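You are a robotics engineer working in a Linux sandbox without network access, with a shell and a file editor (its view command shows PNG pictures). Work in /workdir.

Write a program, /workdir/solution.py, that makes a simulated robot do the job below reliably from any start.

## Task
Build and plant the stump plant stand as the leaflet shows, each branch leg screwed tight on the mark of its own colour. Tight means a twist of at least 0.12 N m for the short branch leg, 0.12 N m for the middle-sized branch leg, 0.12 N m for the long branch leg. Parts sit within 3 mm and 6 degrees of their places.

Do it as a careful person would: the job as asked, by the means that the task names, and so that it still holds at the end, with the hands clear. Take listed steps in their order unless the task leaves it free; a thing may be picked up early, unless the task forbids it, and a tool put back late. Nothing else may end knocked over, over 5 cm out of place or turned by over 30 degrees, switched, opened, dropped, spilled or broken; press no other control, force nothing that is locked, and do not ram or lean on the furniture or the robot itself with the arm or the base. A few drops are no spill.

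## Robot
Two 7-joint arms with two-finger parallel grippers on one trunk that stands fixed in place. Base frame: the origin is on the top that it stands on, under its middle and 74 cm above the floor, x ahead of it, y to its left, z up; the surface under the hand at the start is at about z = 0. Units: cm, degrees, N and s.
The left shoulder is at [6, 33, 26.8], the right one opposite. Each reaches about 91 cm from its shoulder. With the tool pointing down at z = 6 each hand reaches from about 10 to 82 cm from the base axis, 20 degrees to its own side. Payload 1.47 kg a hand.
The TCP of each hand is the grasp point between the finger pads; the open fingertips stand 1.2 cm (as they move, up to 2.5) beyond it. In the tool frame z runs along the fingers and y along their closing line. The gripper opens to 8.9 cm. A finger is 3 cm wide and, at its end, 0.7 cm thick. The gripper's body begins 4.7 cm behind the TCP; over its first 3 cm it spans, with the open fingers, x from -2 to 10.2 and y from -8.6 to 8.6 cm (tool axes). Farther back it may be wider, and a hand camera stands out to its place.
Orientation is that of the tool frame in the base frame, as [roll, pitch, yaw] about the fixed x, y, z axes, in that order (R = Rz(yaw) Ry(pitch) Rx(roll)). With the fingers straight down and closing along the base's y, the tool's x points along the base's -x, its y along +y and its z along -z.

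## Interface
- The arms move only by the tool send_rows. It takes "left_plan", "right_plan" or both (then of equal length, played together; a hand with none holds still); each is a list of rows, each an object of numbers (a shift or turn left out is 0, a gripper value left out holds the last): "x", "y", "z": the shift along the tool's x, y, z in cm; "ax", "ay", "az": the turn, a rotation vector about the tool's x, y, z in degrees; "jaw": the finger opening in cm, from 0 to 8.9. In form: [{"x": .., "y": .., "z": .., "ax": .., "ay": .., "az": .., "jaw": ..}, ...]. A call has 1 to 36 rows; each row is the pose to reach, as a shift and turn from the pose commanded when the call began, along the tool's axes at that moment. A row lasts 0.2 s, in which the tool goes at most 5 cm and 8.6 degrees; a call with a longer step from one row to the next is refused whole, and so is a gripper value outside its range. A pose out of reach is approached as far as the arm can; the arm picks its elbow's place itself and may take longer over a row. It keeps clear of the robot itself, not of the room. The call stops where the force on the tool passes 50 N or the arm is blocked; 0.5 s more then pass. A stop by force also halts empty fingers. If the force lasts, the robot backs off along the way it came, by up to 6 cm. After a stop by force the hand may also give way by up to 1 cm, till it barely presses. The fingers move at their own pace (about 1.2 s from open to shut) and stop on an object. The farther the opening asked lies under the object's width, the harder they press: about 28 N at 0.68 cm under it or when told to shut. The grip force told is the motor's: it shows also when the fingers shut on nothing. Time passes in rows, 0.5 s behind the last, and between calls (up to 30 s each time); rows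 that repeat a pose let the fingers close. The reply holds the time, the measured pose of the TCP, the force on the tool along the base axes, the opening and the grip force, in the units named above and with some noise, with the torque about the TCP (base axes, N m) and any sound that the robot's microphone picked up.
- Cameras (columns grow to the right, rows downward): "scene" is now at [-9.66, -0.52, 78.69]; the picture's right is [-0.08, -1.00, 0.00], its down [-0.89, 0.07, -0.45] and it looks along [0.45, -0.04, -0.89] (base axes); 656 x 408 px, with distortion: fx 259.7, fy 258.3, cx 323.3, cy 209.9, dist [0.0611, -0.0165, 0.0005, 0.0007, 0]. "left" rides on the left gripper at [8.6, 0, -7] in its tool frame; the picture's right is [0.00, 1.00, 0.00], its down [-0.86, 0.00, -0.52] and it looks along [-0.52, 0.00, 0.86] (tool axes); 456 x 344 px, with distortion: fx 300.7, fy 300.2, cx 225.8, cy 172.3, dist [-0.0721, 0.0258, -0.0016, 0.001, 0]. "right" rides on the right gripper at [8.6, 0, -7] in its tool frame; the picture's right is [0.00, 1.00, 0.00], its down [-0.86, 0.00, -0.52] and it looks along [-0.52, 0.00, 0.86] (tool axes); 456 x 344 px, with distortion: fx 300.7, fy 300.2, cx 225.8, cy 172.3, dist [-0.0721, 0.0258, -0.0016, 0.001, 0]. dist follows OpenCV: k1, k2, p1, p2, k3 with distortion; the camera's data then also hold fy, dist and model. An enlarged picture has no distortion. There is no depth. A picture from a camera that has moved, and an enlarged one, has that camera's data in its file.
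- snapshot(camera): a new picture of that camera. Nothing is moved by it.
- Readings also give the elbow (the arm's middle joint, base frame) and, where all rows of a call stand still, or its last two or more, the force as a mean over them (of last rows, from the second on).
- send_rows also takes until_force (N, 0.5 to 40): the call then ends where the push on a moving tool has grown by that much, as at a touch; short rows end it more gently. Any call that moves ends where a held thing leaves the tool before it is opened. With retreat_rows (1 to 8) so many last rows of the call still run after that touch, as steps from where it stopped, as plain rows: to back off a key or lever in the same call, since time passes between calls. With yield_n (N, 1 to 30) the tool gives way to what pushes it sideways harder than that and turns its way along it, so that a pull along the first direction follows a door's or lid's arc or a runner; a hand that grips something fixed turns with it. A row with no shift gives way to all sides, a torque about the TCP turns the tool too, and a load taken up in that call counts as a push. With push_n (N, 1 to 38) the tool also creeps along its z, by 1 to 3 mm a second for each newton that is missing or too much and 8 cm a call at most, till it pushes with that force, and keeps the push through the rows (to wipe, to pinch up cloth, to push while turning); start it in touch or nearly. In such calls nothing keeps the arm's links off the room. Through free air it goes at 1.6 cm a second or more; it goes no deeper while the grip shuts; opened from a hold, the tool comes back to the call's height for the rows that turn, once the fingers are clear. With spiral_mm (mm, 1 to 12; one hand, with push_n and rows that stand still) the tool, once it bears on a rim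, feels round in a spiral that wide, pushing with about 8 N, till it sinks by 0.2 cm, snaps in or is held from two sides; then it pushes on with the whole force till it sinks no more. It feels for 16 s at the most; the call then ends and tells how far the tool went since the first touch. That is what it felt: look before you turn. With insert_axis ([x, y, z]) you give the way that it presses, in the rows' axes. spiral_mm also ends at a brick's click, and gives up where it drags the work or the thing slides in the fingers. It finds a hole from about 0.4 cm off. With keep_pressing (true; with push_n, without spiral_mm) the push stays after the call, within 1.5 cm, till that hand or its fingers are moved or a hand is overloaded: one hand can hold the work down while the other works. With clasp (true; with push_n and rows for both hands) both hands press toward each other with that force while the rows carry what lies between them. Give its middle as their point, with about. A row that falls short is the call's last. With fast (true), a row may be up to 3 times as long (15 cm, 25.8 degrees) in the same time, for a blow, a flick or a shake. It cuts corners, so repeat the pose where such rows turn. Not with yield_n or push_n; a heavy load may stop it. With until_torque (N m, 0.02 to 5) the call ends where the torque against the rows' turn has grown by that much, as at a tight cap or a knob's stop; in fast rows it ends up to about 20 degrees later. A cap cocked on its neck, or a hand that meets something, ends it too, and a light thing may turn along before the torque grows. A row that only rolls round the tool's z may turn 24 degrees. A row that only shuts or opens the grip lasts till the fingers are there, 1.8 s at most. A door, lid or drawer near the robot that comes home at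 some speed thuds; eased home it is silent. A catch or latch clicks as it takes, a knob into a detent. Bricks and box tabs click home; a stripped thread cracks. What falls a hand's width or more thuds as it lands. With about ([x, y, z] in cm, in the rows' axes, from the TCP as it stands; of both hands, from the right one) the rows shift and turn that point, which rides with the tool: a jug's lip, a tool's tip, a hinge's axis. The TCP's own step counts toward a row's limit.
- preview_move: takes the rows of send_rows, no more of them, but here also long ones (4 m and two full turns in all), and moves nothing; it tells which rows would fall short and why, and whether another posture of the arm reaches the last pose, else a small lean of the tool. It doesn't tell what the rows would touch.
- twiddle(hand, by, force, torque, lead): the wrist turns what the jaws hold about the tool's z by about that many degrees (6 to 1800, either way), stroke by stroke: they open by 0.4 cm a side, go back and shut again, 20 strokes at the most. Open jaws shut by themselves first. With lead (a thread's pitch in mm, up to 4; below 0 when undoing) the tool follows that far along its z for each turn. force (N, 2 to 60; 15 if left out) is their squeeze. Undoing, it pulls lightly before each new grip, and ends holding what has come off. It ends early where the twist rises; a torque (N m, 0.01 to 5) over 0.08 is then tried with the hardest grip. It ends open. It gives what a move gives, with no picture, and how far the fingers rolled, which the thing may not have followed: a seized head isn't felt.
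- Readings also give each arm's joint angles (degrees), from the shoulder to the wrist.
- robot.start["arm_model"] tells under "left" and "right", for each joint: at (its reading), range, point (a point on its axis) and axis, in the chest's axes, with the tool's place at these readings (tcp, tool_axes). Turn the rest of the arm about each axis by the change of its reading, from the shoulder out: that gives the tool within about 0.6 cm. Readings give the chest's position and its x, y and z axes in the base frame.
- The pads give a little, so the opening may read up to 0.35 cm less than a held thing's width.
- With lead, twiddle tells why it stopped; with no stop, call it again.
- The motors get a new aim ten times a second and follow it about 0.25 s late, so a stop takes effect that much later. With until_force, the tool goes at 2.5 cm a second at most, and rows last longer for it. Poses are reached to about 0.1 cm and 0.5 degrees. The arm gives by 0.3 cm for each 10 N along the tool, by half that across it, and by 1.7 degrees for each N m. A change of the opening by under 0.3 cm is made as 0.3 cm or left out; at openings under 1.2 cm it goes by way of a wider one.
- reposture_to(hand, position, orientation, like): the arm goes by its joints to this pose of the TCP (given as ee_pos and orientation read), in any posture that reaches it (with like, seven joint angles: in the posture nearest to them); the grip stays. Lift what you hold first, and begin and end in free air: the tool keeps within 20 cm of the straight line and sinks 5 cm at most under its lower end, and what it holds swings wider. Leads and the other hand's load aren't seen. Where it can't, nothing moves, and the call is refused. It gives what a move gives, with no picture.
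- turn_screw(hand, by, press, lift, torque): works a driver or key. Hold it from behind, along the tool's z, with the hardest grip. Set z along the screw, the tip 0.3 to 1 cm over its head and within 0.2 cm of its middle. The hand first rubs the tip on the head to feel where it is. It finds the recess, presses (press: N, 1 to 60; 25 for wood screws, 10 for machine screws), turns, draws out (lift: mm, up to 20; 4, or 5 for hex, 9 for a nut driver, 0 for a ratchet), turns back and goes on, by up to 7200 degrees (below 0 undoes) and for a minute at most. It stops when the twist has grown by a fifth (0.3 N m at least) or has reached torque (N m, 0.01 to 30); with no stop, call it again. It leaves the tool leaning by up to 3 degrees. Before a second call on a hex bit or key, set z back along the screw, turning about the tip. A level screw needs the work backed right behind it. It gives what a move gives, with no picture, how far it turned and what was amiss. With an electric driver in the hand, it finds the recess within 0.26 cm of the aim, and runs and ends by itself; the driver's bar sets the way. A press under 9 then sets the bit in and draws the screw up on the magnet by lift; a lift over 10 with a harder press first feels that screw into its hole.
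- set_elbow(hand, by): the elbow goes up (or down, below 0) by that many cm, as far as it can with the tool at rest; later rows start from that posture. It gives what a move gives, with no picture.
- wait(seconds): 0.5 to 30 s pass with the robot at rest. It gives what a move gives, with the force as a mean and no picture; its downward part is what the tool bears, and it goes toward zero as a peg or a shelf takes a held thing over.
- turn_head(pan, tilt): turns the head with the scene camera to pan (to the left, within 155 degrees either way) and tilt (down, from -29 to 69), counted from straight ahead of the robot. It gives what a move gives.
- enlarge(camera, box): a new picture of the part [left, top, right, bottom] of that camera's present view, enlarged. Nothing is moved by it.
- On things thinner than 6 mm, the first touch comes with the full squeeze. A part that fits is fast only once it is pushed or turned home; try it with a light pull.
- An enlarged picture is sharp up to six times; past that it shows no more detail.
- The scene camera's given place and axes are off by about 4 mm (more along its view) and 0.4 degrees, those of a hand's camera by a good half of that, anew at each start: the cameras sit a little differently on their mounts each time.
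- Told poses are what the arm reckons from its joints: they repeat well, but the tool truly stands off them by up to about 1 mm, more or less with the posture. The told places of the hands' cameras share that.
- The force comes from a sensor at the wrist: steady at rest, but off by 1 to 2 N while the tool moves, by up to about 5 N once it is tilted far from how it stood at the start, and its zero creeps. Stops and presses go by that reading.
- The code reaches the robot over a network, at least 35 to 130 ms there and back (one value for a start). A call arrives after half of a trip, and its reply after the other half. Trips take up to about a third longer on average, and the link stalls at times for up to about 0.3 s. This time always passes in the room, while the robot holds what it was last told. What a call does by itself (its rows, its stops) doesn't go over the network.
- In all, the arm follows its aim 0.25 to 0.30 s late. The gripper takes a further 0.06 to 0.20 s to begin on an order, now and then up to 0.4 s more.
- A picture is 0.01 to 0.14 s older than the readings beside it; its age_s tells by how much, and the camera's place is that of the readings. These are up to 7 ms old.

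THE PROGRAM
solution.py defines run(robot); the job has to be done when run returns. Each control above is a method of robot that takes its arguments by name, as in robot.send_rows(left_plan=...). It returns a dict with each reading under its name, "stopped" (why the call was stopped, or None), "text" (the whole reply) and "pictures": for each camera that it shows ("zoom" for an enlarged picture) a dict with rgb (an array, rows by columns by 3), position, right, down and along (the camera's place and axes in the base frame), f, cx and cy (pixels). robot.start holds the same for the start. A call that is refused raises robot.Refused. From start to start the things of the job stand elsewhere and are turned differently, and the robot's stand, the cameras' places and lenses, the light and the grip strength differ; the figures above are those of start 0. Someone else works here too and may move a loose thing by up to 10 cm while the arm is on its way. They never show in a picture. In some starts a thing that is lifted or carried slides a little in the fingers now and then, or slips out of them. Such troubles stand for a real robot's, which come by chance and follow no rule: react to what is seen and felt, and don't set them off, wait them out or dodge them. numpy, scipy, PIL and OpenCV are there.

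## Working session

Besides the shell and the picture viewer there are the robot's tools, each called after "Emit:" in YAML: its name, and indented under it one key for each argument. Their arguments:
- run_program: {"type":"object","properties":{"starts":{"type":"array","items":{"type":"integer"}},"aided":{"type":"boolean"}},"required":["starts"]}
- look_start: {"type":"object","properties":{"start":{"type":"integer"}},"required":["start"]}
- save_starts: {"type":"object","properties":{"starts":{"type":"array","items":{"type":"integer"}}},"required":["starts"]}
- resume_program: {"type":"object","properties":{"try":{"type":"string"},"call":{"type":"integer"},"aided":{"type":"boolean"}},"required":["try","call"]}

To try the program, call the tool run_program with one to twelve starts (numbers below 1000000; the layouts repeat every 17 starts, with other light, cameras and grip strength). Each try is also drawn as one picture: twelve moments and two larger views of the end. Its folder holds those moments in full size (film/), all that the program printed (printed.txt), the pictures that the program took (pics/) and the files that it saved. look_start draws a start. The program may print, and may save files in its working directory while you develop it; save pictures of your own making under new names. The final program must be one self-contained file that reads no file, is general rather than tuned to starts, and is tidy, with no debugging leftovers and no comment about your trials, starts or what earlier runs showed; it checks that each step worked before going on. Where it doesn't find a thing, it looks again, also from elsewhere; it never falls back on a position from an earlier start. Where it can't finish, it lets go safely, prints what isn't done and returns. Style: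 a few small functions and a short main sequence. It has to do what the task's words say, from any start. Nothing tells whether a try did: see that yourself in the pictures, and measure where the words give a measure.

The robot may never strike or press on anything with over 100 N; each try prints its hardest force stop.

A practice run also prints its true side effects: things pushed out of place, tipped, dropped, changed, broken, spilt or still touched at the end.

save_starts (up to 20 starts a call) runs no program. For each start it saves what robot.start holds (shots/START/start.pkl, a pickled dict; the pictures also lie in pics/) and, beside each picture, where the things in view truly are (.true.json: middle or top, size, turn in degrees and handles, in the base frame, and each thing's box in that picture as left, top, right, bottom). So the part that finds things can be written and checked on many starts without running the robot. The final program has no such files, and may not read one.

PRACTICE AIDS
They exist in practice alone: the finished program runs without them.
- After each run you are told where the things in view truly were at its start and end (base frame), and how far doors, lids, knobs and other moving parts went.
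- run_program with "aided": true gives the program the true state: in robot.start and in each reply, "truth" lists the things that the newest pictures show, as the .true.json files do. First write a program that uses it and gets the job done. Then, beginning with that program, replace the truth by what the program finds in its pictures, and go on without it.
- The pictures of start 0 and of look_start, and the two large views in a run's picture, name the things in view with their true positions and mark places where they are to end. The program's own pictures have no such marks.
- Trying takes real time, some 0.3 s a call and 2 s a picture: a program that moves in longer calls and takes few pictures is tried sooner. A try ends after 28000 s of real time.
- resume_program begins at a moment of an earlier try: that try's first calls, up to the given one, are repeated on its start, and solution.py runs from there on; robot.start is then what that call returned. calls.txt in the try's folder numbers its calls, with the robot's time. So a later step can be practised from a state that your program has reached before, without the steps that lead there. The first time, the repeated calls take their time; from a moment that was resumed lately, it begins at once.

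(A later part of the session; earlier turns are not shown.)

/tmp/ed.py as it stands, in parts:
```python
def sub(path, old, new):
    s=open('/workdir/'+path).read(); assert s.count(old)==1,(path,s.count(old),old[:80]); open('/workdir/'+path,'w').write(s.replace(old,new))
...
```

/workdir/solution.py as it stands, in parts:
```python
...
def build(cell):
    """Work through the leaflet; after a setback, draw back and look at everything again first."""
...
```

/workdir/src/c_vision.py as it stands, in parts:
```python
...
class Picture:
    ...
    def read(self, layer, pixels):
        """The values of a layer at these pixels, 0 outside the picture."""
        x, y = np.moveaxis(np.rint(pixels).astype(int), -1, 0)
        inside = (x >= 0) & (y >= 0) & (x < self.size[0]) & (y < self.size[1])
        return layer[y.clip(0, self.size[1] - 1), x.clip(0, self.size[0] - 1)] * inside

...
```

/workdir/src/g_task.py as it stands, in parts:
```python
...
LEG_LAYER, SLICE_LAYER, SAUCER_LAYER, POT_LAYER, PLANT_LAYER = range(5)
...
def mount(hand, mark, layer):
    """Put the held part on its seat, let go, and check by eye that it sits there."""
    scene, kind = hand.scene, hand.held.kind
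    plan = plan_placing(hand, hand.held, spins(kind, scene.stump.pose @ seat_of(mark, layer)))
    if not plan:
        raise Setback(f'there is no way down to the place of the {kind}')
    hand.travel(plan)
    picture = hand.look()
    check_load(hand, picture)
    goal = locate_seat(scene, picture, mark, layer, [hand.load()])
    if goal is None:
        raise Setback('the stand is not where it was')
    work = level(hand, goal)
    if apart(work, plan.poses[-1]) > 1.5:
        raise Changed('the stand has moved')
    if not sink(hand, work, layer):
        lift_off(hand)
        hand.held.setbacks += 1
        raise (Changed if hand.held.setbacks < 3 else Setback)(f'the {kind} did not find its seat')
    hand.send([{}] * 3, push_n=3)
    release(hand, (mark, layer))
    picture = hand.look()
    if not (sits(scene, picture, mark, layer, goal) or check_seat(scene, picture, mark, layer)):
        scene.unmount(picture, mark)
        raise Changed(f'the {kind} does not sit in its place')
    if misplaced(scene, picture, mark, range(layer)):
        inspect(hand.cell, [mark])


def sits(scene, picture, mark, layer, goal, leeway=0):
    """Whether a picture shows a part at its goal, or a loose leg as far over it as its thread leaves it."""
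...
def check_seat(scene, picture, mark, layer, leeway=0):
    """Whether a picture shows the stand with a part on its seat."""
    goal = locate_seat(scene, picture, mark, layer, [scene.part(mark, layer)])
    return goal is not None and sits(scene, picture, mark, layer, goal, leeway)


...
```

```bash
cd /workdir; cat > /tmp/e3.py <<'EOF'
exec(open('/tmp/ed.py').read())
G='src/g_task.py'
sub(G,'''    if not (sits(scene, picture, mark, layer, goal) or check_seat(scene, picture, mark, layer)):
''','''    at_goal = layer != SLICE_LAYER and sits(scene, picture, mark, layer, goal)
    if not (at_goal or check_seat(scene, picture, mark, layer)):
''')
EOF
python3 /tmp/e3.py; sed -n 40,80p src/a_head.py; cat src/d_arm.py; cat dev/build.sh
```

```text
    return frame(position, Rotation.from_matrix(np.transpose(axes)).as_rotvec(degrees=True))


def twist(pose):
    """The position and rotation vector of a pose, as six numbers."""
    return np.r_[pose[:3, 3], Rotation.from_matrix(pose[:3, :3]).as_rotvec(degrees=True)]


def spin(angle):
    return frame(turn=(0, 0, angle))


def lifted(pose, by):
    return frame((0, 0, by)) @ pose


def placed(pose, points):
    return np.asarray(points) @ pose[:3, :3].T + pose[:3, 3]


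def heading(vector):
    return np.degrees(np.arctan2(vector[1], vector[0]))


def lean(pose):
    """The angle between a pose's z axis and the vertical."""
    return np.degrees(np.arccos(np.clip(pose[2, 2], -1, 1)))


def apart(one, other):
    """The level distance between two poses."""
    return norm(one[:2, 3] - other[:2, 3])


def hand_pose(position, yaw, tilt=0, bank=0):
    """Fingers down with the camera on the side of yaw; a tilt above 0 lowers the camera, a bank one of the fingers."""
    return frame(position, (0, 0, yaw)) @ frame(turn=(180 + bank, 0, 0)) @ frame(turn=(0, -tilt, 0))


# ---------------------------------------------------------------- the arms

# Balls (link, x, y, z, radius) that enclose the right arm when it stands straight up, from its base axis.
ARM_BALLS = np.array([
    (0, 0, 0, 0, 6.6), (0, -6.5, 0, 3.5, 3.5), (0, 0, 0, 6, 5.4), (0, 0, 0, 10.5, 5.4), (0, 0, 0, 15, 5.4),
    (1, 0, 0, 20, 5.5), (1, 0, 1, 26.8, 5.8),
    (2, 0, 8, 26.8, 5.6), (2, 0, 8, 32, 5.4), (2, 0, 6.5, 37, 5.3), (2, 0, 1, 40, 5), (2, 0, 0, 45, 5),
    (3, 1, 1, 50, 5.2), (3, 5.2, -0.5, 56.1, 5.2), (3, 5.2, 4, 55.5, 5),
    (4, 5.2, -6, 56.1, 4.9), (4, 1.5, -6, 61, 4.7), (4, -2, -4.5, 66, 4.7), (4, -2.5, 0, 68, 4.6),
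    (4, -2.5, 0, 73, 4.5),
    (5, -2.5, 0, 78, 4.7), (5, -2.5, 2.5, 84, 4.7), (5, -2.5, -2.5, 84, 4.7), (5, -2.5, 3, 90.3, 4.6),
    (5, -2.5, -3, 90.3, 4.6),
    (6, -6, 0, 90.3, 4.5), (6, -10.1, 0, 88.5, 4.6), (6, -10.1, 0, 94, 4.5)])
# Balls (x, y, z, radius) in the tool frame for the gripper's body and the camera.
BODY_BALLS = np.array(
    [(0.3, y, -7.3, 2.7) for y in (-2.6, 0, 2.6)] + [(0, y, z, 3.9) for y in (-1.5, 1.5) for z in (-11, -16)]
    + [(-3.8, 0, -10, 2.3), (5.5, 0, -10.8, 2.2), (9.1, -1, -8.3, 2.4), (9.1, 1, -8.3, 2.4)])
BALL = np.array([point / norm(point) for point in itertools.product((-1, -0.4, 0.4, 1), repeat=3)])
# Balls round the post in the robot's middle and the head on it.
POLE_BALLS = np.vstack([np.linspace((0, 0, 11, 2.3), (-13, 0, 68, 2.3), 20), (-16, 0, 76, 8), (-14, 0, 82, 10)])
# Joint angles: out of the way; elbow up; and with the forearm rolled over, which reaches nearer to the shoulder.
PARKED = (30, -3, 0, 31, 0, 5)
POSTURES = [(0, 10, 0, 130, 0, 40), (90, -32, -75, 163, 127, -38), (-90, -32, 75, 163, -127, -38)]
OPEN = 8.9


def fingertip(width):
    """How far the fingertips stand beyond the TCP."""
    return np.sqrt(30.25 - (width / 2 - 0.9) ** 2) - 3


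def finger_balls(width):
    y, z = width / 2, fingertip(width)
    one = [(x, y + 0.35, z - 0.35, 0.35) for x in (-1.25, -0.4, 0.4, 1.25)]
    one += [(x, y + 0.67, z - back, 0.67) for x in (-0.95, 0, 0.95) for back in (1.3, 2.5, 3.7)]
    one += [(0, y + 1.3, z - 5.2, 1.1), (0, y + 2.3, z - 6.5, 1.1), (0, y + 3.3, -5.9, 1.3)]
    return np.vstack([one, np.multiply(one, (1, -1, 1, 1))])


def carried(poses, balls):
    """Balls given in a frame, for each of that frame's poses."""
    centres = balls[:, :3] @ poses[:, :3, :3].transpose(0, 2, 1) + poses[:, None, :3, 3]
    return np.concatenate([centres, np.broadcast_to(balls[:, 3:], (*centres.shape[:2], 1))], 2)


def ball_gaps(balls, others):
    spans = norm(balls[:, :, None, :3] - others[..., None, :, :3], axis=3)
    return (spans - balls[:, :, None, 3] - others[..., None, :, 3]).min((1, 2))


def stride(start, end):
    """The way between postures, in degrees that count the more the nearer their joint is to the shoulder."""
    return np.abs(np.subtract(end, start)) @ (1, 1, 0.75, 0.75, 0.5, 0.5, 0.25)


def skin(balls, margin):
    """Points round these balls."""
    return (balls[:, None, :3] + (balls[:, None, 3:] + margin) * BALL).reshape(-1, 3)


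class Arm:
    """The kinematics and the shape of one arm, for many postures at once."""

    def __init__(self, start, side):
        model = start['arm_model'][side]
        chest = frame_of_axes(start['chest position'], start['chest axes'])
        tool = chest @ frame_of_axes(model['tcp'], model['tool_axes'])
        self.low, self.high = np.transpose(model['range']) + np.array([[4], [-4]])
        self.low[3] = 31
        self.base = placed(chest, model['point'][0]) * (1, 1, 0)
        self.mirror = 1 if side == 'right' else -1
        self.screws = np.zeros((7, 4, 4))
        for screw, axis, point in zip(self.screws, model['axis'], placed(chest, model['point'])):
            screw[:3, :3] = np.cross(np.eye(3), chest[:3, :3] @ axis / norm(axis))
            screw[:3, 3] = -screw[:3, :3] @ point
        straighten = self.links(-np.array([model['at']]))[0]
        self.screws = straighten[:7] @ self.screws @ inv(straighten[:7])
        self.tool = straighten[7] @ tool

    def links(self, joints):
        """How far each link is displaced from the straight posture."""
        angle = np.radians(joints)[..., None, None]
        turns = np.eye(4) + np.sin(angle) * self.screws + (1 - np.cos(angle)) * (self.screws @ self.screws)
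        still = np.broadcast_to(np.eye(4), (len(joints), 4, 4))
        return np.stack(list(itertools.accumulate(turns.transpose(1, 0, 2, 3), np.matmul, initial=still)), 1)

    def poses(self, joints):
        return self.links(joints)[:, 7] @ self.tool

    def guesses(self, poses, posture):
        """Joint angles like a posture's, but turned towards each of these tool poses."""
        joints = np.tile(np.r_[posture, 0.0], (len(poses), 1))
        joints[:, 0] += heading((poses[:, :3, 3] - 22 * poses[:, :3, 2] - self.base).T) * self.mirror
        joints[:, 6] = heading((inv(self.poses(joints)) @ poses)[:, :2, 0].T) * self.mirror
        return joints

    def postures(self, poses, joints):
        """The joint angles for these tool poses that lie nearest to the given ones, and whether they get there."""
        joints = np.array(joints, float)
        for _ in range(25):
            links = self.links(joints)
            tool = links[:, 7] @ self.tool
            turn = Rotation.from_matrix(poses[:, :3, :3] @ tool[:, :3, :3].transpose(0, 2, 1)).as_rotvec()
            error = np.c_[poses[:, :3, 3] - tool[:, :3, 3], 20 * turn]
            screws = links[:, :7] @ self.screws @ inv(links[:, :7])
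            speeds = np.dstack([(screws @ tool[:, None, :, 3:])[..., :3, 0], 20 * screws[..., [2, 0, 1], [1, 2, 0]]])
            stiffness = (1, 1, 25, 1, 2, 1, 1) + 1e4 * ((joints == self.low) | (joints == self.high))
            step = np.linalg.solve(speeds @ speeds.transpose(0, 2, 1) + stiffness[:, None] * np.eye(7),
                                   speeds @ error[..., None])[..., 0]
            joints += np.degrees(step / (np.abs(step).max(1, keepdims=True) / 0.4).clip(1))
            joints[:, :6] = joints[:, :6].clip(self.low[:6], self.high[:6])
            joints[:, 6] = (joints[:, 6] + 180) % 360 - 180
        return joints, (norm(error, axis=1) < 0.05) & (np.abs(joints[:, 6]) < self.high[6])

    def balls(self, joints, width):
        """Balls round the links, then the gripper's body, then the fingers."""
        links = self.links(joints)
        centres = np.c_[ARM_BALLS[:, 1:4] * (1, self.mirror, 1) + self.base, np.ones(len(ARM_BALLS))]
        arm = (links[:, ARM_BALLS[:, 0].astype(int)] @ centres[..., None])[..., 0]
        arm[..., 3] = ARM_BALLS[:, 4]
        return np.concatenate([arm, carried(links[:, 7] @ self.tool, np.vstack([BODY_BALLS, finger_balls(width)]))], 1)

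#!/bin/bash
# usage: build.sh [dev]
cd /workdir; cat src/*.py > solution.py
[ "$1" = dev ] && cat dev/hooks.py >> solution.py
python3 -m py_compile solution.py && wc -l solution.py
```

```bash
cd /workdir; dev/build.sh dev; (OMP_NUM_THREADS=1 timeout 500 python3 dev/fake.py 6 2>&1 | tail -3 | cut -c1-200) & (OMP_NUM_THREADS=1 timeout 500 python3 dev/fake.py 15 2>&1 | tail -3 | cut -c1-200); wait; dev/build.sh; awk 'length>120{print FILENAME": "FNR}' solution.py; grep -n "open(\|pickle\|truth" solution.py | head; rm -rf /tmp/src_033; cp -r src /tmp/src_033
```

```text
2100 solution.py
807 The stand is built and planted.
real 83 cpu 83
hits []
843 The stand is built and planted.
real 95 cpu 95
hits []
1983 solution.py
```

Emit:
run_program:
  starts: [87,88,89,90,91,92,93,94,95,96,97,98]

```text
start 87: the program ran to its end; ended at 1215 s after 739 calls; force stops 0; side effects: none; picture: runs/033_start87/film.png
truly, at the start (base frame, cm): stump foot middle [28.1, -27.1, 2.9], turned -129.0 degrees; log slice middle [10.0, -21.2, 1.0], turned -138.0 degrees; pot saucer middle [39.3, -13.8, 0.8], turned -44.0 degrees; orange thumb pot middle [49.2, -26.2, 2.1], turned 116.0 degrees; rosette succulent middle [51.9, -53.4, 2.9], turned 2.0 degrees; log slice middle [3.0, -11.3, 1.0], turned 38.0 degrees; pot saucer middle [44.5, -34.2, 0.8], turned -79.0 degrees; blue thumb pot middle [47.7, -16.6, 2.1], turned 50.0 degrees; log slice middle [22.7, -3.9, 1.0], turned -9.0 degrees; pot saucer middle [52.6, -41.5, 0.8], turned -130.0 degrees; yellow thumb pot middle [64.6, -27.5, 2.1], turned -10.0 degrees; column cactus middle [75.1, -31.2, 4.0], turned -153.0 degrees; short branch leg middle [36.7, -7.2, 1.1], turned 142.0 degrees; middle-sized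 branch leg middle [13.3, 10.3, 1.1], turned -150.0 degrees; long branch leg middle [24.9, 7.5, 5.9], turned -42.0 degrees; plant stand leaflet middle [53.1, 0.1, 13.3], turned -44.0 degrees
truly, at the end (base frame, cm): stump foot middle [28.1, -27.1, 2.9], turned -128.0 degrees; log slice middle [32.7, -25.2, 14.2], turned -68.0 degrees; pot saucer middle [24.1, -24.0, 10.4], turned 7.0 degrees; orange thumb pot middle [24.2, -24.0, 12.2], turned 154.0 degrees; rosette succulent middle [24.2, -23.9, 13.6], turned 55.0 degrees; log slice middle [27.4, -32.1, 11.6], turned 173.0 degrees; pot saucer middle [27.5, -32.1, 13.0], turned 64.0 degrees; blue thumb pot middle [27.5, -32.1, 14.8], turned -3.0 degrees; barrel cactus middle [27.5, -32.1, 16.5], turned 11.0 degrees; log slice middle [24.2, -24.0, 9.0], turned 51.0 degrees; pot saucer middle [32.7, -25.2, 15.6], turned -3.0 degrees; yellow thumb pot middle [32.6, -25.2, 17.4], turned -2.0 degrees; column cactus middle [32.7, -25.1, 19.9], turned -145.0 degrees; short branch leg middle [24.1, -24.1, 7.1], turned -83.0 degrees; middle-sized branch leg middle [27.4, -32.1, 8.4], turned 107.0 degrees; long branch leg middle [32.7, -25.2, 9.7], turned -51.0 degrees
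The short leg sits over the red mark.
The short leg is tight.
The middle leg sits over the yellow mark.
The middle leg is tight.
The long leg sits over the blue mark.
The long leg is tight.
The slice sits over the red mark.
The slice sits over the yellow mark.
Setback: the slice does not sit in its place.
The slice sits over the blue mark.
The saucer sits over the red mark.
The saucer sits over the yellow mark.
The saucer sits over the blue mark.
The orange pot sits over the red mark.
The blue pot sits over the yellow mark.
The yellow pot sits over the blue mark.
The rosette sits over the red mark.
The barrel cactus sits over the yellow mark.
The column cactus sits over the blue mark.
The stand is built and planted.

start 88: the program ran to its end; ended at 1127 s after 664 calls; force stops 0; side effects: none; picture: runs/033_start88/film.png
truly, at the start (base frame, cm): stump foot middle [37.0, -22.6, 2.9], turned 34.0 degrees; log slice middle [25.7, -7.4, 1.0], turned 36.0 degrees; pot saucer middle [66.4, -27.3, 0.8], turned -98.0 degrees; orange thumb pot middle [79.2, -27.9, 2.1], turned -45.0 degrees; rosette succulent middle [60.4, -21.8, 2.9], turned -22.0 degrees; log slice middle [16.9, 0.8, 1.0], turned -39.0 degrees; pot saucer middle [56.3, -28.9, 0.8], turned 123.0 degrees; blue thumb pot middle [46.1, -7.5, 2.1], turned -169.0 degrees; barrel cactus middle [73.2, -35.3, 3.2], turned -159.0 degrees; log slice middle [25.0, 7.7, 1.0], turned -74.0 degrees; pot saucer middle [52.6, -45.7, 0.8], turned 155.0 degrees; yellow thumb pot middle [78.3, -18.2, 2.1], turned 24.0 degrees; column cactus middle [55.7, -10.6, 4.0], turned 174.0 degrees; short branch leg middle [40.3, 3.6, 2.3], turned -174.0 degrees; middle-sized branch leg middle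 [35.4, 19.6, 1.1], turned -172.0 degrees; long branch leg middle [31.0, 14.2, 5.9], turned -45.0 degrees
truly, at the end (base frame, cm): stump foot middle [36.8, -22.6, 2.9], turned 34.0 degrees; log slice middle [39.6, -26.8, 9.0], turned 33.0 degrees; pot saucer middle [39.1, -18.0, 13.0], turned -109.0 degrees; orange thumb pot middle [39.6, -26.6, 12.2], turned 79.0 degrees; rosette succulent middle [39.5, -26.6, 13.6], turned -18.0 degrees; log slice middle [39.0, -18.1, 11.6], turned -27.0 degrees; pot saucer middle [39.6, -26.7, 10.4], turned -83.0 degrees; blue thumb pot middle [39.0, -17.9, 14.8], turned 149.0 degrees; barrel cactus middle [38.9, -17.8, 16.5], turned -140.0 degrees; log slice middle [31.8, -22.9, 14.2], turned -87.0 degrees; pot saucer middle [31.7, -22.9, 15.6], turned 129.0 degrees; yellow thumb pot middle [31.8, -22.9, 17.4], turned 118.0 degrees; column cactus middle [31.7, -22.8, 19.9], turned 163.0 degrees; long branch leg middle [31.8, -22.9, 9.7], turned -85.0 degrees
The short leg sits over the red mark.
The short leg is tight.
The middle leg sits over the yellow mark.
The middle leg is tight.
The long leg sits over the blue mark.
The long leg is tight.
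The slice sits over the red mark.
The slice sits over the yellow mark.
The slice sits over the blue mark.
The saucer sits over the red mark.
The saucer sits over the yellow mark.
The saucer sits over the blue mark.
The orange pot sits over the red mark.
The blue pot sits over the yellow mark.
The yellow pot sits over the blue mark.
The rosette sits over the red mark.
The barrel cactus sits over the yellow mark.
The column cactus sits over the blue mark.
The stand is built and planted.

start 89: the program ran to its end; ended at 1045 s after 672 calls; force stops 0; side effects: none; picture: runs/033_start89/film.png
truly, at the start (base frame, cm): stump foot middle [44.4, -1.5, 2.9], turned 0.0 degrees; log slice middle [27.7, -1.4, 1.0], turned 27.0 degrees; pot saucer middle [50.0, -15.2, 0.8], turned 12.0 degrees; orange thumb pot middle [78.2, 6.1, 2.1], turned -8.0 degrees; rosette succulent middle [57.8, 11.8, 2.9], turned -173.0 degrees; log slice middle [11.3, -9.0, 1.0], turned -43.0 degrees; pot saucer middle [71.6, -6.2, 0.8], turned -18.0 degrees; blue thumb pot middle [64.9, 16.1, 2.1], turned -30.0 degrees; barrel cactus middle [74.7, 25.6, 3.2], turned -18.0 degrees; log slice middle [8.7, 20.1, 1.0], turned -95.0 degrees; pot saucer middle [80.0, -10.5, 0.8], turned -23.0 degrees; yellow thumb pot middle [59.1, -2.5, 2.1], turned -2.0 degrees; column cactus middle [65.7, 7.0, 4.0], turned -171.0 degrees; short branch leg middle [15.6, 10.9, 1.1], turned 120.0 degrees; middle-sized branch leg middle [43.5, 10.3, 1.1], turned -45.0 degrees; long branch leg middle [23.8, 14.3, 5.9], turned -4.0 degrees
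truly, at the end (base frame, cm): stump foot middle [44.3, -1.5, 2.9], turned -1.0 degrees; log slice middle [44.2, -6.5, 9.0], turned -1.0 degrees; pot saucer middle [48.8, 0.9, 13.0], turned 41.0 degrees; orange thumb pot middle [44.4, -6.6, 12.2], turned 21.0 degrees; rosette succulent middle [44.4, -6.6, 13.6], turned 156.0 degrees; log slice middle [48.7, 0.9, 11.6], turned -62.0 degrees; pot saucer middle [44.3, -6.4, 10.4], turned 56.0 degrees; blue thumb pot middle [48.9, 0.9, 14.8], turned -46.0 degrees; barrel cactus middle [48.9, 0.9, 16.5], turned -49.0 degrees; log slice middle [40.1, 1.1, 14.2], turned -120.0 degrees; pot saucer middle [40.2, 1.1, 15.6], turned 61.0 degrees; yellow thumb pot middle [40.1, 1.0, 17.4], turned -18.0 degrees; column cactus middle [40.2, 1.0, 19.9], turned 174.0 degrees; middle-sized branch leg middle [48.7, 0.9, 8.4], turned -174.0 degrees; long branch leg middle [40.1, 1.1, 9.7], turned -6.0 degrees
The short leg sits over the red mark.
The short leg is tight.
The middle leg sits over the yellow mark.
The middle leg is tight.
The long leg sits over the blue mark.
The long leg is tight.
The slice sits over the red mark.
The slice sits over the yellow mark.
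The slice sits over the blue mark.
The saucer sits over the red mark.
The saucer sits over the yellow mark.
The saucer sits over the blue mark.
The orange pot sits over the red mark.
The blue pot sits over the yellow mark.
The yellow pot sits over the blue mark.
The rosette sits over the red mark.
The barrel cactus sits over the yellow mark.
The column cactus sits over the blue mark.
The stand is built and planted.

start 90: the program ran to its end; ended at 1052 s after 688 calls; force stops 0; side effects: none; picture: runs/033_start90/film.png
truly, at the start (base frame, cm): stump foot middle [27.3, -11.8, 2.9], turned -93.0 degrees; log slice middle [34.8, 5.1, 1.0], turned 6.0 degrees; pot saucer middle [27.7, -28.9, 0.8], turned 15.0 degrees; orange thumb pot middle [54.8, -41.6, 2.1], turned 70.0 degrees; rosette succulent middle [42.4, -15.5, 2.9], turned -64.0 degrees; log slice middle [22.9, 22.5, 1.0], turned 17.0 degrees; pot saucer middle [24.8, -39.8, 0.8], turned -132.0 degrees; blue thumb pot middle [46.2, -43.4, 2.1], turned 159.0 degrees; log slice middle [34.6, 19.0, 1.0], turned -40.0 degrees; pot saucer middle [37.7, -31.0, 0.8], turned -78.0 degrees; yellow thumb pot middle [43.6, -23.0, 2.1], turned 123.0 degrees; column cactus middle [41.6, -5.2, 4.0], turned 16.0 degrees; short branch leg middle [32.6, 27.1, 1.1], turned 172.0 degrees; middle-sized branch leg middle [21.0, 13.8, 1.1], turned -154.0 degrees; long branch leg middle [45.6, 23.7, 5.9], turned -86.0 degrees; plant stand leaflet middle [61.6, -6.8, 13.3], turned -90.0 degrees
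truly, at the end (base frame, cm): stump foot middle [27.4, -11.5, 2.9], turned -94.0 degrees; log slice middle [22.4, -11.1, 9.0], turned -95.0 degrees; pot saucer middle [22.5, -11.2, 10.4], turned 56.0 degrees; orange thumb pot middle [22.6, -11.0, 12.2], turned 126.0 degrees; rosette succulent middle [22.6, -11.0, 13.6], turned -38.0 degrees; log slice middle [30.2, -7.3, 14.2], turned -36.0 degrees; pot saucer middle [29.6, -16.0, 13.0], turned 133.0 degrees; blue thumb pot middle [29.8, -15.9, 14.8], turned 169.0 degrees; barrel cactus middle [29.9, -15.9, 16.5], turned 99.0 degrees; log slice middle [29.6, -15.9, 11.6], turned -153.0 degrees; pot saucer middle [30.2, -7.3, 15.6], turned -112.0 degrees; yellow thumb pot middle [30.3, -7.2, 17.4], turned 149.0 degrees; column cactus middle [30.4, -7.1, 19.9], turned 27.0 degrees; middle-sized branch leg middle [29.6, -16.0, 8.4], turned 42.0 degrees; long branch leg middle [30.2, -7.3, 9.7], turned -132.0 degrees
The short leg sits over the red mark.
The short leg is tight.
The middle leg sits over the yellow mark.
The middle leg is tight.
The long leg sits over the blue mark.
The long leg is tight.
The slice sits over the red mark.
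The slice sits over the yellow mark.
The slice sits over the blue mark.
The saucer sits over the red mark.
The saucer sits over the yellow mark.
The saucer sits over the blue mark.
Setback: the fingers missed the orange pot.
The orange pot sits over the red mark.
The blue pot sits over the yellow mark.
The yellow pot sits over the blue mark.
The rosette sits over the red mark.
The barrel cactus sits over the yellow mark.
The column cactus sits over the blue mark.
The stand is built and planted.

start 91: the program ran to its end; ended at 1103 s after 714 calls; force stops 0; side effects: none; picture: runs/033_start91/film.png
truly, at the start (base frame, cm): stump foot middle [26.0, -36.2, 2.9], turned -89.0 degrees; log slice middle [16.9, -17.6, 1.0], turned 71.0 degrees; pot saucer middle [53.9, -62.2, 0.8], turned -51.0 degrees; orange thumb pot middle [37.1, -60.0, 2.1], turned -134.0 degrees; rosette succulent middle [44.6, -49.1, 2.9], turned 119.0 degrees; log slice middle [21.2, 1.3, 1.0], turned 67.0 degrees; pot saucer middle [22.6, -62.8, 0.8], turned -89.0 degrees; blue thumb pot middle [16.7, -54.1, 2.1], turned 3.0 degrees; barrel cactus middle [41.1, -40.4, 3.2], turned 78.0 degrees; log slice middle [36.0, -13.4, 1.0], turned -84.0 degrees; pot saucer middle [32.8, -70.6, 0.8], turned 90.0 degrees; yellow thumb pot middle [5.8, -51.0, 2.1], turned 73.0 degrees; column cactus middle [45.7, -30.7, 4.0], turned -96.0 degrees; short branch leg middle [27.4, -16.5, 1.1], turned 84.0 degrees; middle-sized branch leg middle [39.2, -4.9, 1.1], turned -166.0 degrees; long branch leg middle [46.9, -6.6, 5.9], turned -89.0 degrees
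truly, at the end (base frame, cm): stump foot middle [26.0, -36.2, 2.9], turned -89.0 degrees; log slice middle [28.4, -31.8, 14.2], turned -30.0 degrees; pot saucer middle [21.0, -36.3, 10.4], turned -65.0 degrees; orange thumb pot middle [21.0, -36.3, 12.2], turned -58.0 degrees; rosette succulent middle [21.0, -36.3, 13.6], turned 134.0 degrees; log slice middle [28.6, -40.5, 11.6], turned 30.0 degrees; pot saucer middle [28.6, -40.5, 13.0], turned -28.0 degrees; blue thumb pot middle [28.6, -40.6, 14.8], turned 34.0 degrees; barrel cactus middle [28.6, -40.6, 16.5], turned 79.0 degrees; log slice middle [21.0, -36.3, 9.0], turned -88.0 degrees; pot saucer middle [28.5, -31.8, 15.6], turned 106.0 degrees; yellow thumb pot middle [28.5, -31.9, 17.4], turned -77.0 degrees; column cactus middle [28.5, -31.9, 19.9], turned -95.0 degrees; middle-sized branch leg middle [28.6, -40.5, 8.4], turned 62.0 degrees; long branch leg middle [28.4, -31.8, 9.7], turned 138.0 degrees
The short leg sits over the red mark.
The short leg is tight.
The middle leg sits over the yellow mark.
The middle leg is tight.
The long leg sits over the blue mark.
The long leg is tight.
The slice sits over the red mark.
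The slice sits over the yellow mark.
The slice sits over the blue mark.
The saucer sits over the red mark.
The saucer sits over the yellow mark.
The saucer sits over the blue mark.
The orange pot sits over the red mark.
The blue pot sits over the yellow mark.
The yellow pot sits over the blue mark.
The rosette sits over the red mark.
The barrel cactus sits over the yellow mark.
The column cactus sits over the blue mark.
The stand is built and planted.

start 92: the program ran to its end; ended at 978 s after 623 calls; force stops 0; side effects: none; picture: runs/033_start92/film.png
truly, at the start (base frame, cm): stump foot middle [27.9, -21.1, 2.9], turned -132.0 degrees; log slice middle [18.0, -5.8, 1.0], turned -25.0 degrees; pot saucer middle [41.3, -48.6, 0.8], turned -2.0 degrees; orange thumb pot middle [67.1, -16.5, 2.1], turned -158.0 degrees; rosette succulent middle [74.9, -22.3, 2.9], turned 1.0 degrees; log slice middle [16.3, 10.0, 1.0], turned 140.0 degrees; pot saucer middle [62.9, -34.1, 0.8], turned -113.0 degrees; blue thumb pot middle [34.5, -39.0, 2.1], turned -30.0 degrees; barrel cactus middle [49.0, -17.0, 3.2], turned 148.0 degrees; log slice middle [8.7, -16.0, 1.0], turned -56.0 degrees; pot saucer middle [44.3, -34.2, 0.8], turned -94.0 degrees; yellow thumb pot middle [56.7, -27.1, 2.1], turned 89.0 degrees; column cactus middle [53.3, -37.8, 4.0], turned -113.0 degrees; short branch leg middle [41.0, -11.1, 1.1], turned 71.0 degrees; middle-sized branch leg middle [36.9, -0.5, 1.1], turned 163.0 degrees; long branch leg middle [23.1, 16.6, 5.9], turned -44.0 degrees
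truly, at the end (base frame, cm): stump foot middle [27.6, -21.2, 2.9], turned -133.0 degrees; log slice middle [24.0, -17.8, 9.0], turned 47.0 degrees; pot saucer middle [24.0, -17.7, 10.4], turned 61.0 degrees; orange thumb pot middle [23.9, -17.6, 12.2], turned -155.0 degrees; rosette succulent middle [23.9, -17.6, 13.6], turned 33.0 degrees; log slice middle [32.4, -19.7, 14.2], turned 106.0 degrees; pot saucer middle [26.6, -26.1, 13.0], turned -111.0 degrees; blue thumb pot middle [26.6, -25.9, 14.8], turned -44.0 degrees; barrel cactus middle [26.5, -26.0, 16.5], turned 149.0 degrees; log slice middle [26.6, -26.0, 11.6], turned -14.0 degrees; pot saucer middle [32.5, -19.7, 15.6], turned -89.0 degrees; yellow thumb pot middle [32.5, -19.7, 17.4], turned 107.0 degrees; column cactus middle [32.4, -19.7, 19.9], turned -81.0 degrees; short branch leg middle [24.0, -17.8, 7.1], turned 6.0 degrees; middle-sized branch leg middle [26.6, -26.1, 8.4], turned -124.0 degrees; long branch leg middle [32.4, -19.7, 9.7], turned -85.0 degrees
The short leg sits over the red mark.
The short leg is tight.
The middle leg sits over the yellow mark.
The middle leg is tight.
The long leg sits over the blue mark.
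The long leg is tight.
The slice sits over the red mark.
The slice sits over the yellow mark.
The slice sits over the blue mark.
The saucer sits over the red mark.
The saucer sits over the yellow mark.
The saucer sits over the blue mark.
The orange pot sits over the red mark.
The blue pot sits over the yellow mark.
The yellow pot sits over the blue mark.
The rosette sits over the red mark.
The barrel cactus sits over the yellow mark.
The column cactus sits over the blue mark.
The stand is built and planted.

start 93: the program ran to its end; ended at 1307 s after 832 calls; force stops 0; side effects: none; picture: runs/033_start93/film.png
truly, at the start (base frame, cm): stump foot middle [38.1, 3.7, 2.9], turned -176.0 degrees; log slice middle [58.1, 4.5, 1.0], turned -148.0 degrees; pot saucer middle [4.3, 15.9, 0.8], turned 178.0 degrees; orange thumb pot middle [16.6, 14.6, 2.1], turned 85.0 degrees; rosette succulent middle [39.0, -10.8, 2.9], turned -91.0 degrees; log slice middle [74.7, 1.8, 1.0], turned -70.0 degrees; pot saucer middle [3.7, -18.8, 0.8], turned 96.0 degrees; blue thumb pot middle [18.7, -3.6, 2.1], turned 141.0 degrees; barrel cactus middle [32.4, -12.4, 3.2], turned -68.0 degrees; log slice middle [71.3, -22.5, 1.0], turned 150.0 degrees; pot saucer middle [11.9, -12.7, 0.8], turned 94.0 degrees; yellow thumb pot middle [10.1, 6.3, 2.1], turned -12.0 degrees; column cactus middle [10.9, -22.4, 4.0], turned -90.0 degrees; short branch leg middle [56.7, -11.9, 1.1], turned 169.0 degrees; middle-sized branch leg middle [21.4, -18.7, 1.1], turned 81.0 degrees; long branch leg middle [61.0, -17.1, 5.9], turned -177.0 degrees
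truly, at the end (base frame, cm): stump foot middle [38.4, 3.5, 2.9], turned 180.0 degrees; log slice middle [34.1, 1.0, 11.6], turned -60.0 degrees; pot saucer middle [34.1, 1.0, 13.0], turned 178.0 degrees; orange thumb pot middle [38.5, 8.6, 12.2], turned 85.0 degrees; rosette succulent middle [38.6, 8.6, 13.6], turned -67.0 degrees; log slice middle [42.7, 1.0, 14.2], turned -117.0 degrees; pot saucer middle [42.8, 1.1, 15.6], turned 18.0 degrees; blue thumb pot middle [34.2, 1.0, 14.8], turned 66.0 degrees; barrel cactus middle [34.1, 0.9, 16.5], turned 1.0 degrees; log slice middle [38.4, 8.5, 9.0], turned 179.0 degrees; pot saucer middle [38.4, 8.6, 10.4], turned 49.0 degrees; yellow thumb pot middle [42.9, 1.0, 17.4], turned -60.0 degrees; column cactus middle [43.0, 1.0, 19.9], turned -141.0 degrees; short branch leg middle [38.4, 8.5, 7.1], turned 164.0 degrees; middle-sized branch leg middle [34.0, 1.0, 8.4], turned -140.0 degrees; long branch leg middle [42.7, 1.0, 9.7], turned -144.0 degrees
Setback: the short leg slipped out of the fingers.
Setback: the short leg slipped out of the fingers.
The short leg sits over the red mark.
The short leg is tight.
The middle leg sits over the yellow mark.
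The middle leg is tight.
The long leg sits over the blue mark.
The long leg is tight.
The slice sits over the red mark.
The slice sits over the yellow mark.
The slice sits over the blue mark.
The saucer sits over the red mark.
The saucer sits over the yellow mark.
The saucer sits over the blue mark.
The orange pot sits over the red mark.
The blue pot sits over the yellow mark.
The yellow pot sits over the blue mark.
The rosette sits over the red mark.
Setback: the barrel cactus slipped out of the fingers.
The barrel cactus sits over the yellow mark.
The column cactus sits over the blue mark.
The stand is built and planted.

start 94: the program ran to its end; ended at 1025 s after 639 calls; force stops 0; side effects: none; picture: runs/033_start94/film.png
truly, at the start (base frame, cm): stump foot middle [35.9, -20.8, 2.9], turned -53.0 degrees; log slice middle [20.0, -14.1, 1.0], turned 47.0 degrees; pot saucer middle [44.5, -37.1, 0.8], turned -53.0 degrees; orange thumb pot middle [55.2, -13.2, 2.1], turned -145.0 degrees; rosette succulent middle [52.5, -33.5, 2.9], turned -11.0 degrees; log slice middle [10.3, -8.5, 1.0], turned 85.0 degrees; pot saucer middle [47.8, -9.0, 0.8], turned 86.0 degrees; blue thumb pot middle [78.6, -24.8, 2.1], turned -22.0 degrees; barrel cactus middle [53.5, -41.9, 3.2], turned 54.0 degrees; log slice middle [39.4, 27.9, 1.0], turned 159.0 degrees; pot saucer middle [68.9, -33.6, 0.8], turned -34.0 degrees; yellow thumb pot middle [57.5, -25.5, 2.1], turned -172.0 degrees; column cactus middle [59.8, -39.1, 4.0], turned -129.0 degrees; short branch leg middle [11.6, 2.2, 1.1], turned -20.0 degrees; middle-sized branch leg middle [17.8, 8.7, 1.1], turned -119.0 degrees; long branch leg middle [33.2, 5.8, 5.9], turned -46.0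 degrees
truly, at the end (base frame, cm): stump foot middle [35.6, -20.9, 2.9], turned -54.0 degrees; log slice middle [31.5, -23.8, 9.0], turned -56.0 degrees; pot saucer middle [31.5, -23.7, 10.4], turned 44.0 degrees; orange thumb pot middle [31.5, -23.6, 12.2], turned -110.0 degrees; rosette succulent middle [31.5, -23.7, 13.6], turned 11.0 degrees; log slice middle [35.1, -15.9, 14.2], turned -176.0 degrees; pot saucer middle [40.1, -23.0, 13.0], turned 1.0 degrees; blue thumb pot middle [40.1, -22.8, 14.8], turned -46.0 degrees; barrel cactus middle [40.0, -22.8, 16.5], turned 90.0 degrees; log slice middle [40.1, -22.9, 11.6], turned 68.0 degrees; pot saucer middle [35.2, -15.8, 15.6], turned 77.0 degrees; yellow thumb pot middle [35.0, -15.8, 17.4], turned -153.0 degrees; column cactus middle [35.0, -15.8, 19.9], turned -93.0 degrees; middle-sized branch leg middle [40.2, -22.9, 8.4], turned -82.0 degrees; long branch leg middle [35.1, -15.9, 9.7], turned -71.0 degrees
The short leg sits over the red mark.
The short leg is tight.
The middle leg sits over the yellow mark.
The middle leg is tight.
The long leg sits over the blue mark.
The long leg is tight.
The slice sits over the red mark.
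The slice sits over the yellow mark.
The slice sits over the blue mark.
The saucer sits over the red mark.
The saucer sits over the yellow mark.
The saucer sits over the blue mark.
The orange pot sits over the red mark.
The blue pot sits over the yellow mark.
The yellow pot sits over the blue mark.
The rosette sits over the red mark.
The barrel cactus sits over the yellow mark.
The column cactus sits over the blue mark.
The stand is built and planted.

start 95: the program ran to its end; ended at 1062 s after 682 calls; force stops 0; side effects: none; picture: runs/033_start95/film.png
truly, at the start (base frame, cm): stump foot middle [39.5, -7.2, 2.9], turned -93.0 degrees; log slice middle [58.3, 13.5, 1.0], turned -135.0 degrees; pot saucer middle [73.8, -7.8, 0.8], turned -174.0 degrees; orange thumb pot middle [74.3, 30.3, 2.1], turned -19.0 degrees; rosette succulent middle [55.9, 1.8, 2.9], turned -46.0 degrees; log slice middle [7.8, 11.9, 1.0], turned 163.0 degrees; pot saucer middle [67.2, 1.2, 0.8], turned 112.0 degrees; blue thumb pot middle [60.6, -10.2, 2.1], turned 9.0 degrees; barrel cactus middle [80.4, -3.0, 3.2], turned 80.0 degrees; log slice middle [21.0, -16.7, 1.0], turned -100.0 degrees; pot saucer middle [70.3, 9.9, 0.8], turned 70.0 degrees; yellow thumb pot middle [79.3, 4.7, 2.1], turned 109.0 degrees; column cactus middle [68.4, 17.9, 4.0], turned -170.0 degrees; short branch leg middle [17.3, 2.2, 1.1], turned 82.0 degrees; middle-sized branch leg middle [30.0, 15.5, 2.3], turned -23.0 degrees; long branch leg middle [24.4, 17.5, 5.9], turned 4.0 degrees
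truly, at the end (base frame, cm): stump foot middle [39.5, -7.2, 2.9], turned -92.0 degrees; log slice middle [34.5, -7.0, 9.0], turned -93.0 degrees; pot saucer middle [42.2, -2.9, 15.6], turned 138.0 degrees; orange thumb pot middle [34.5, -7.1, 12.2], turned -36.0 degrees; rosette succulent middle [34.5, -7.0, 13.6], turned -33.0 degrees; log slice middle [42.2, -3.0, 14.2], turned 147.0 degrees; pot saucer middle [34.5, -7.0, 10.4], turned 95.0 degrees; blue thumb pot middle [41.9, -11.7, 14.8], turned 36.0 degrees; barrel cactus middle [41.9, -11.7, 16.5], turned 83.0 degrees; log slice middle [41.8, -11.7, 11.6], turned 28.0 degrees; pot saucer middle [41.8, -11.7, 13.0], turned 38.0 degrees; yellow thumb pot middle [42.3, -2.9, 17.4], turned 126.0 degrees; column cactus middle [42.3, -2.8, 19.9], turned 158.0 degrees; middle-sized branch leg middle [41.8, -11.7, 8.4], turned -12.0 degrees; long branch leg middle [42.1, -3.0, 9.7], turned -29.0 degrees
The short leg sits over the red mark.
The short leg is tight.
The middle leg sits over the yellow mark.
The middle leg is tight.
The long leg sits over the blue mark.
The long leg is tight.
The slice sits over the red mark.
The slice sits over the yellow mark.
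The slice sits over the blue mark.
The saucer sits over the red mark.
The saucer sits over the yellow mark.
The saucer sits over the blue mark.
The orange pot sits over the red mark.
The blue pot sits over the yellow mark.
The yellow pot sits over the blue mark.
The rosette sits over the red mark.
The barrel cactus sits over the yellow mark.
The column cactus sits over the blue mark.
The stand is built and planted.

start 96: the program did not end by itself; ended at 892 s after 581 calls; force stops 0; side effects: none; picture: runs/033_start96/film.png
truly, at the start (base frame, cm): stump foot middle [22.4, -18.3, 2.9], turned -84.0 degrees; log slice middle [13.9, -0.9, 1.0], turned 36.0 degrees; pot saucer middle [39.8, -21.7, 0.8], turned -146.0 degrees; orange thumb pot middle [19.2, -34.6, 2.1], turned -117.0 degrees; rosette succulent middle [43.2, -46.8, 2.9], turned 9.0 degrees; log slice middle [22.8, 11.4, 1.0], turned 65.0 degrees; barrel cactus middle [34.3, -49.3, 3.2], turned 48.0 degrees; log slice middle [33.1, 1.1, 1.0], turned -95.0 degrees; yellow thumb pot middle [26.9, -44.1, 2.1], turned -1.0 degrees; column cactus middle [36.1, -34.1, 4.0], turned 54.0 degrees; short branch leg middle [44.3, -8.5, 1.1], turned 171.0 degrees; middle-sized branch leg middle [38.5, -28.9, 1.1], turned 65.0 degrees; long branch leg middle [42.5, 11.4, 5.9], turned -95.0 degrees; plant stand leaflet middle [58.0, -19.5, 13.3], turned -90.0 degrees; peg strip middle [42.0, 5.4, 1.1], turned -95.0 degrees
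truly, at the end (base frame, cm): stump foot middle [22.6, -17.8, 2.9], turned -84.0 degrees; log slice middle [17.6, -18.4, 9.0], turned -84.0 degrees; pot saucer middle [24.6, -13.1, 15.6], turned -19.0 degrees; orange thumb pot middle [17.6, -18.4, 12.2], turned -136.0 degrees; rosette succulent middle [43.2, -46.8, 2.9], turned 9.0 degrees; log slice middle [24.6, -13.2, 14.2], turned 156.0 degrees; pot saucer middle [25.7, -21.8, 13.0], turned -65.0 degrees; barrel cactus middle [34.3, -49.3, 3.2], turned 48.0 degrees; log slice middle [25.6, -21.8, 11.6], turned -144.0 degrees; pot saucer middle [17.7, -18.5, 10.4], turned 113.0 degrees; yellow thumb pot middle [26.9, -44.1, 2.1], turned -1.0 degrees; column cactus middle [36.1, -34.1, 4.0], turned 54.0 degrees; short branch leg middle [17.6, -18.4, 7.1], turned 112.0 degrees; middle-sized branch leg middle [25.6, -21.8, 8.4], turned -157.0 degrees; long branch leg middle [24.6, -13.2, 9.7], turned -134.0 degrees
The short leg sits over the red mark.
The short leg is tight.
The middle leg sits over the yellow mark.
The middle leg is tight.
The long leg sits over the blue mark.
The long leg is tight.
The slice sits over the red mark.
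The slice sits over the yellow mark.
The slice sits over the blue mark.
The saucer sits over the red mark.
The saucer sits over the yellow mark.
The saucer sits over the blue mark.
The orange pot sits over the red mark.
Setback: the fingers did not get down to the blue pot.
Setback: the fingers did not get down to the blue pot.

start 97: the program ran to its end; ended at 1137 s after 748 calls; force stops 0; side effects: none; picture: runs/033_start97/film.png
truly, at the start (base frame, cm): stump foot middle [43.8, 4.7, 2.9], turned 90.0 degrees; log slice middle [30.6, -12.3, 1.0], turned 93.0 degrees; pot saucer middle [75.4, -21.1, 0.8], turned -56.0 degrees; orange thumb pot middle [82.6, 7.5, 2.1], turned -173.0 degrees; rosette succulent middle [56.5, 11.1, 2.9], turned 6.0 degrees; log slice middle [18.9, -8.5, 1.0], turned -126.0 degrees; pot saucer middle [72.2, 24.3, 0.8], turned -114.0 degrees; blue thumb pot middle [73.1, -1.2, 2.1], turned 32.0 degrees; barrel cactus middle [69.2, 7.1, 3.2], turned -4.0 degrees; log slice middle [7.1, 20.3, 1.0], turned -103.0 degrees; pot saucer middle [55.1, -18.7, 0.8], turned -135.0 degrees; yellow thumb pot middle [68.4, 14.0, 2.1], turned -85.0 degrees; column cactus middle [52.0, -10.8, 4.0], turned 33.0 degrees; short branch leg middle [45.7, 19.4, 1.1], turned 114.0 degrees; middle-sized branch leg middle [9.7, 12.6, 1.1], turned 148.0 degrees; long branch leg middle [18.3, 17.1, 5.9], turned -18.0 degrees
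truly, at the end (base frame, cm): stump foot middle [43.8, 4.6, 2.9], turned 91.0 degrees; log slice middle [48.8, 4.7, 9.0], turned 91.0 degrees; pot saucer middle [48.9, 4.8, 10.4], turned -86.0 degrees; orange thumb pot middle [48.9, 4.8, 12.2], turned 173.0 degrees; rosette succulent middle [48.9, 4.8, 13.6], turned -8.0 degrees; log slice middle [41.3, 8.9, 11.6], turned -150.0 degrees; pot saucer middle [41.5, 0.3, 15.6], turned -143.0 degrees; blue thumb pot middle [41.4, 9.1, 14.8], turned -6.0 degrees; barrel cactus middle [41.4, 9.1, 16.5], turned -18.0 degrees; log slice middle [41.4, 0.3, 14.2], turned -30.0 degrees; pot saucer middle [41.4, 9.0, 13.0], turned 2.0 degrees; yellow thumb pot middle [41.6, 0.3, 17.4], turned 125.0 degrees; column cactus middle [41.6, 0.3, 19.9], turned 33.0 degrees; short branch leg middle [48.8, 4.7, 7.1], turned -31.0 degrees; middle-sized branch leg middle [41.3, 8.9, 8.4], turned -8.0 degrees; long branch leg middle [41.4, 0.3, 9.7], turned -41.0 degrees
The short leg sits over the red mark.
The short leg is tight.
The middle leg sits over the yellow mark.
The middle leg is tight.
The long leg sits over the blue mark.
The long leg is tight.
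The slice sits over the red mark.
The slice sits over the yellow mark.
The slice sits over the blue mark.
The saucer sits over the red mark.
The saucer sits over the yellow mark.
The saucer sits over the blue mark.
The orange pot sits over the red mark.
The blue pot sits over the yellow mark.
Setback: the yellow pot does not sit in its place.
Setback: the yellow pot does not sit in its place.
The yellow pot sits over the blue mark.
The rosette sits over the red mark.
The barrel cactus sits over the yellow mark.
The column cactus sits over the blue mark.
The stand is built and planted.

start 98: the program ran to its end; ended at 1152 s after 716 calls; force stops 0; side effects: none; picture: runs/033_start98/film.png
truly, at the start (base frame, cm): stump foot middle [42.2, -7.9, 2.9], turned 20.0 degrees; log slice middle [10.3, 8.9, 1.0], turned -172.0 degrees; pot saucer middle [63.1, -17.7, 0.8], turned -9.0 degrees; orange thumb pot middle [84.9, -1.5, 2.1], turned -22.0 degrees; rosette succulent middle [77.8, -4.6, 2.9], turned 172.0 degrees; log slice middle [9.0, -11.8, 1.0], turned -24.0 degrees; pot saucer middle [61.3, -9.9, 0.8], turned -176.0 degrees; blue thumb pot middle [44.6, 17.5, 2.1], turned -98.0 degrees; barrel cactus middle [63.1, 12.4, 3.2], turned 9.0 degrees; log slice middle [21.0, 3.6, 1.0], turned -10.0 degrees; pot saucer middle [73.8, 26.9, 0.8], turned 118.0 degrees; yellow thumb pot middle [69.5, -0.8, 2.1], turned -57.0 degrees; column cactus middle [58.7, 1.2, 4.0], turned -106.0 degrees; short branch leg middle [39.3, 10.7, 1.1], turned -81.0 degrees; middle-sized branch leg middle [22.8, -4.5, 1.1], turned 26.0 degrees; long branch leg middle [19.6, 16.6, 5.9], turned -4.0 degrees
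truly, at the end (base frame, cm): stump foot middle [42.2, -7.9, 2.9], turned 21.0 degrees; log slice middle [44.0, -12.6, 9.0], turned -159.0 degrees; pot saucer middle [37.3, -7.1, 15.6], turned 57.0 degrees; orange thumb pot middle [44.2, -12.7, 12.2], turned 120.0 degrees; rosette succulent middle [44.3, -12.7, 13.6], turned 163.0 degrees; log slice middle [37.3, -7.1, 14.2], turned -98.0 degrees; pot saucer middle [44.1, -12.6, 10.4], turned 116.0 degrees; blue thumb pot middle [45.5, -4.0, 14.8], turned -92.0 degrees; barrel cactus middle [45.6, -4.1, 16.5], turned -15.0 degrees; log slice middle [45.3, -4.0, 11.6], turned -41.0 degrees; pot saucer middle [45.4, -4.0, 13.0], turned -162.0 degrees; yellow thumb pot middle [37.4, -7.0, 17.4], turned -52.0 degrees; column cactus middle [37.4, -7.1, 19.9], turned -131.0 degrees; short branch leg middle [44.0, -12.5, 7.1], turned -80.0 degrees; long branch leg middle [37.2, -7.1, 9.7], turned -43.0 degrees
The short leg sits over the red mark.
The short leg is tight.
The middle leg sits over the yellow mark.
The middle leg is tight.
The long leg sits over the blue mark.
The long leg is tight.
The slice sits over the red mark.
Setback: the fingers missed the slice.
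The slice sits over the yellow mark.
The slice sits over the blue mark.
The saucer sits over the red mark.
The saucer sits over the yellow mark.
The saucer sits over the blue mark.
The orange pot sits over the red mark.
The blue pot sits over the yellow mark.
The yellow pot sits over the blue mark.
The rosette sits over the red mark.
The barrel cactus sits over the yellow mark.
The column cactus sits over the blue mark.
The stand is built and planted.
```

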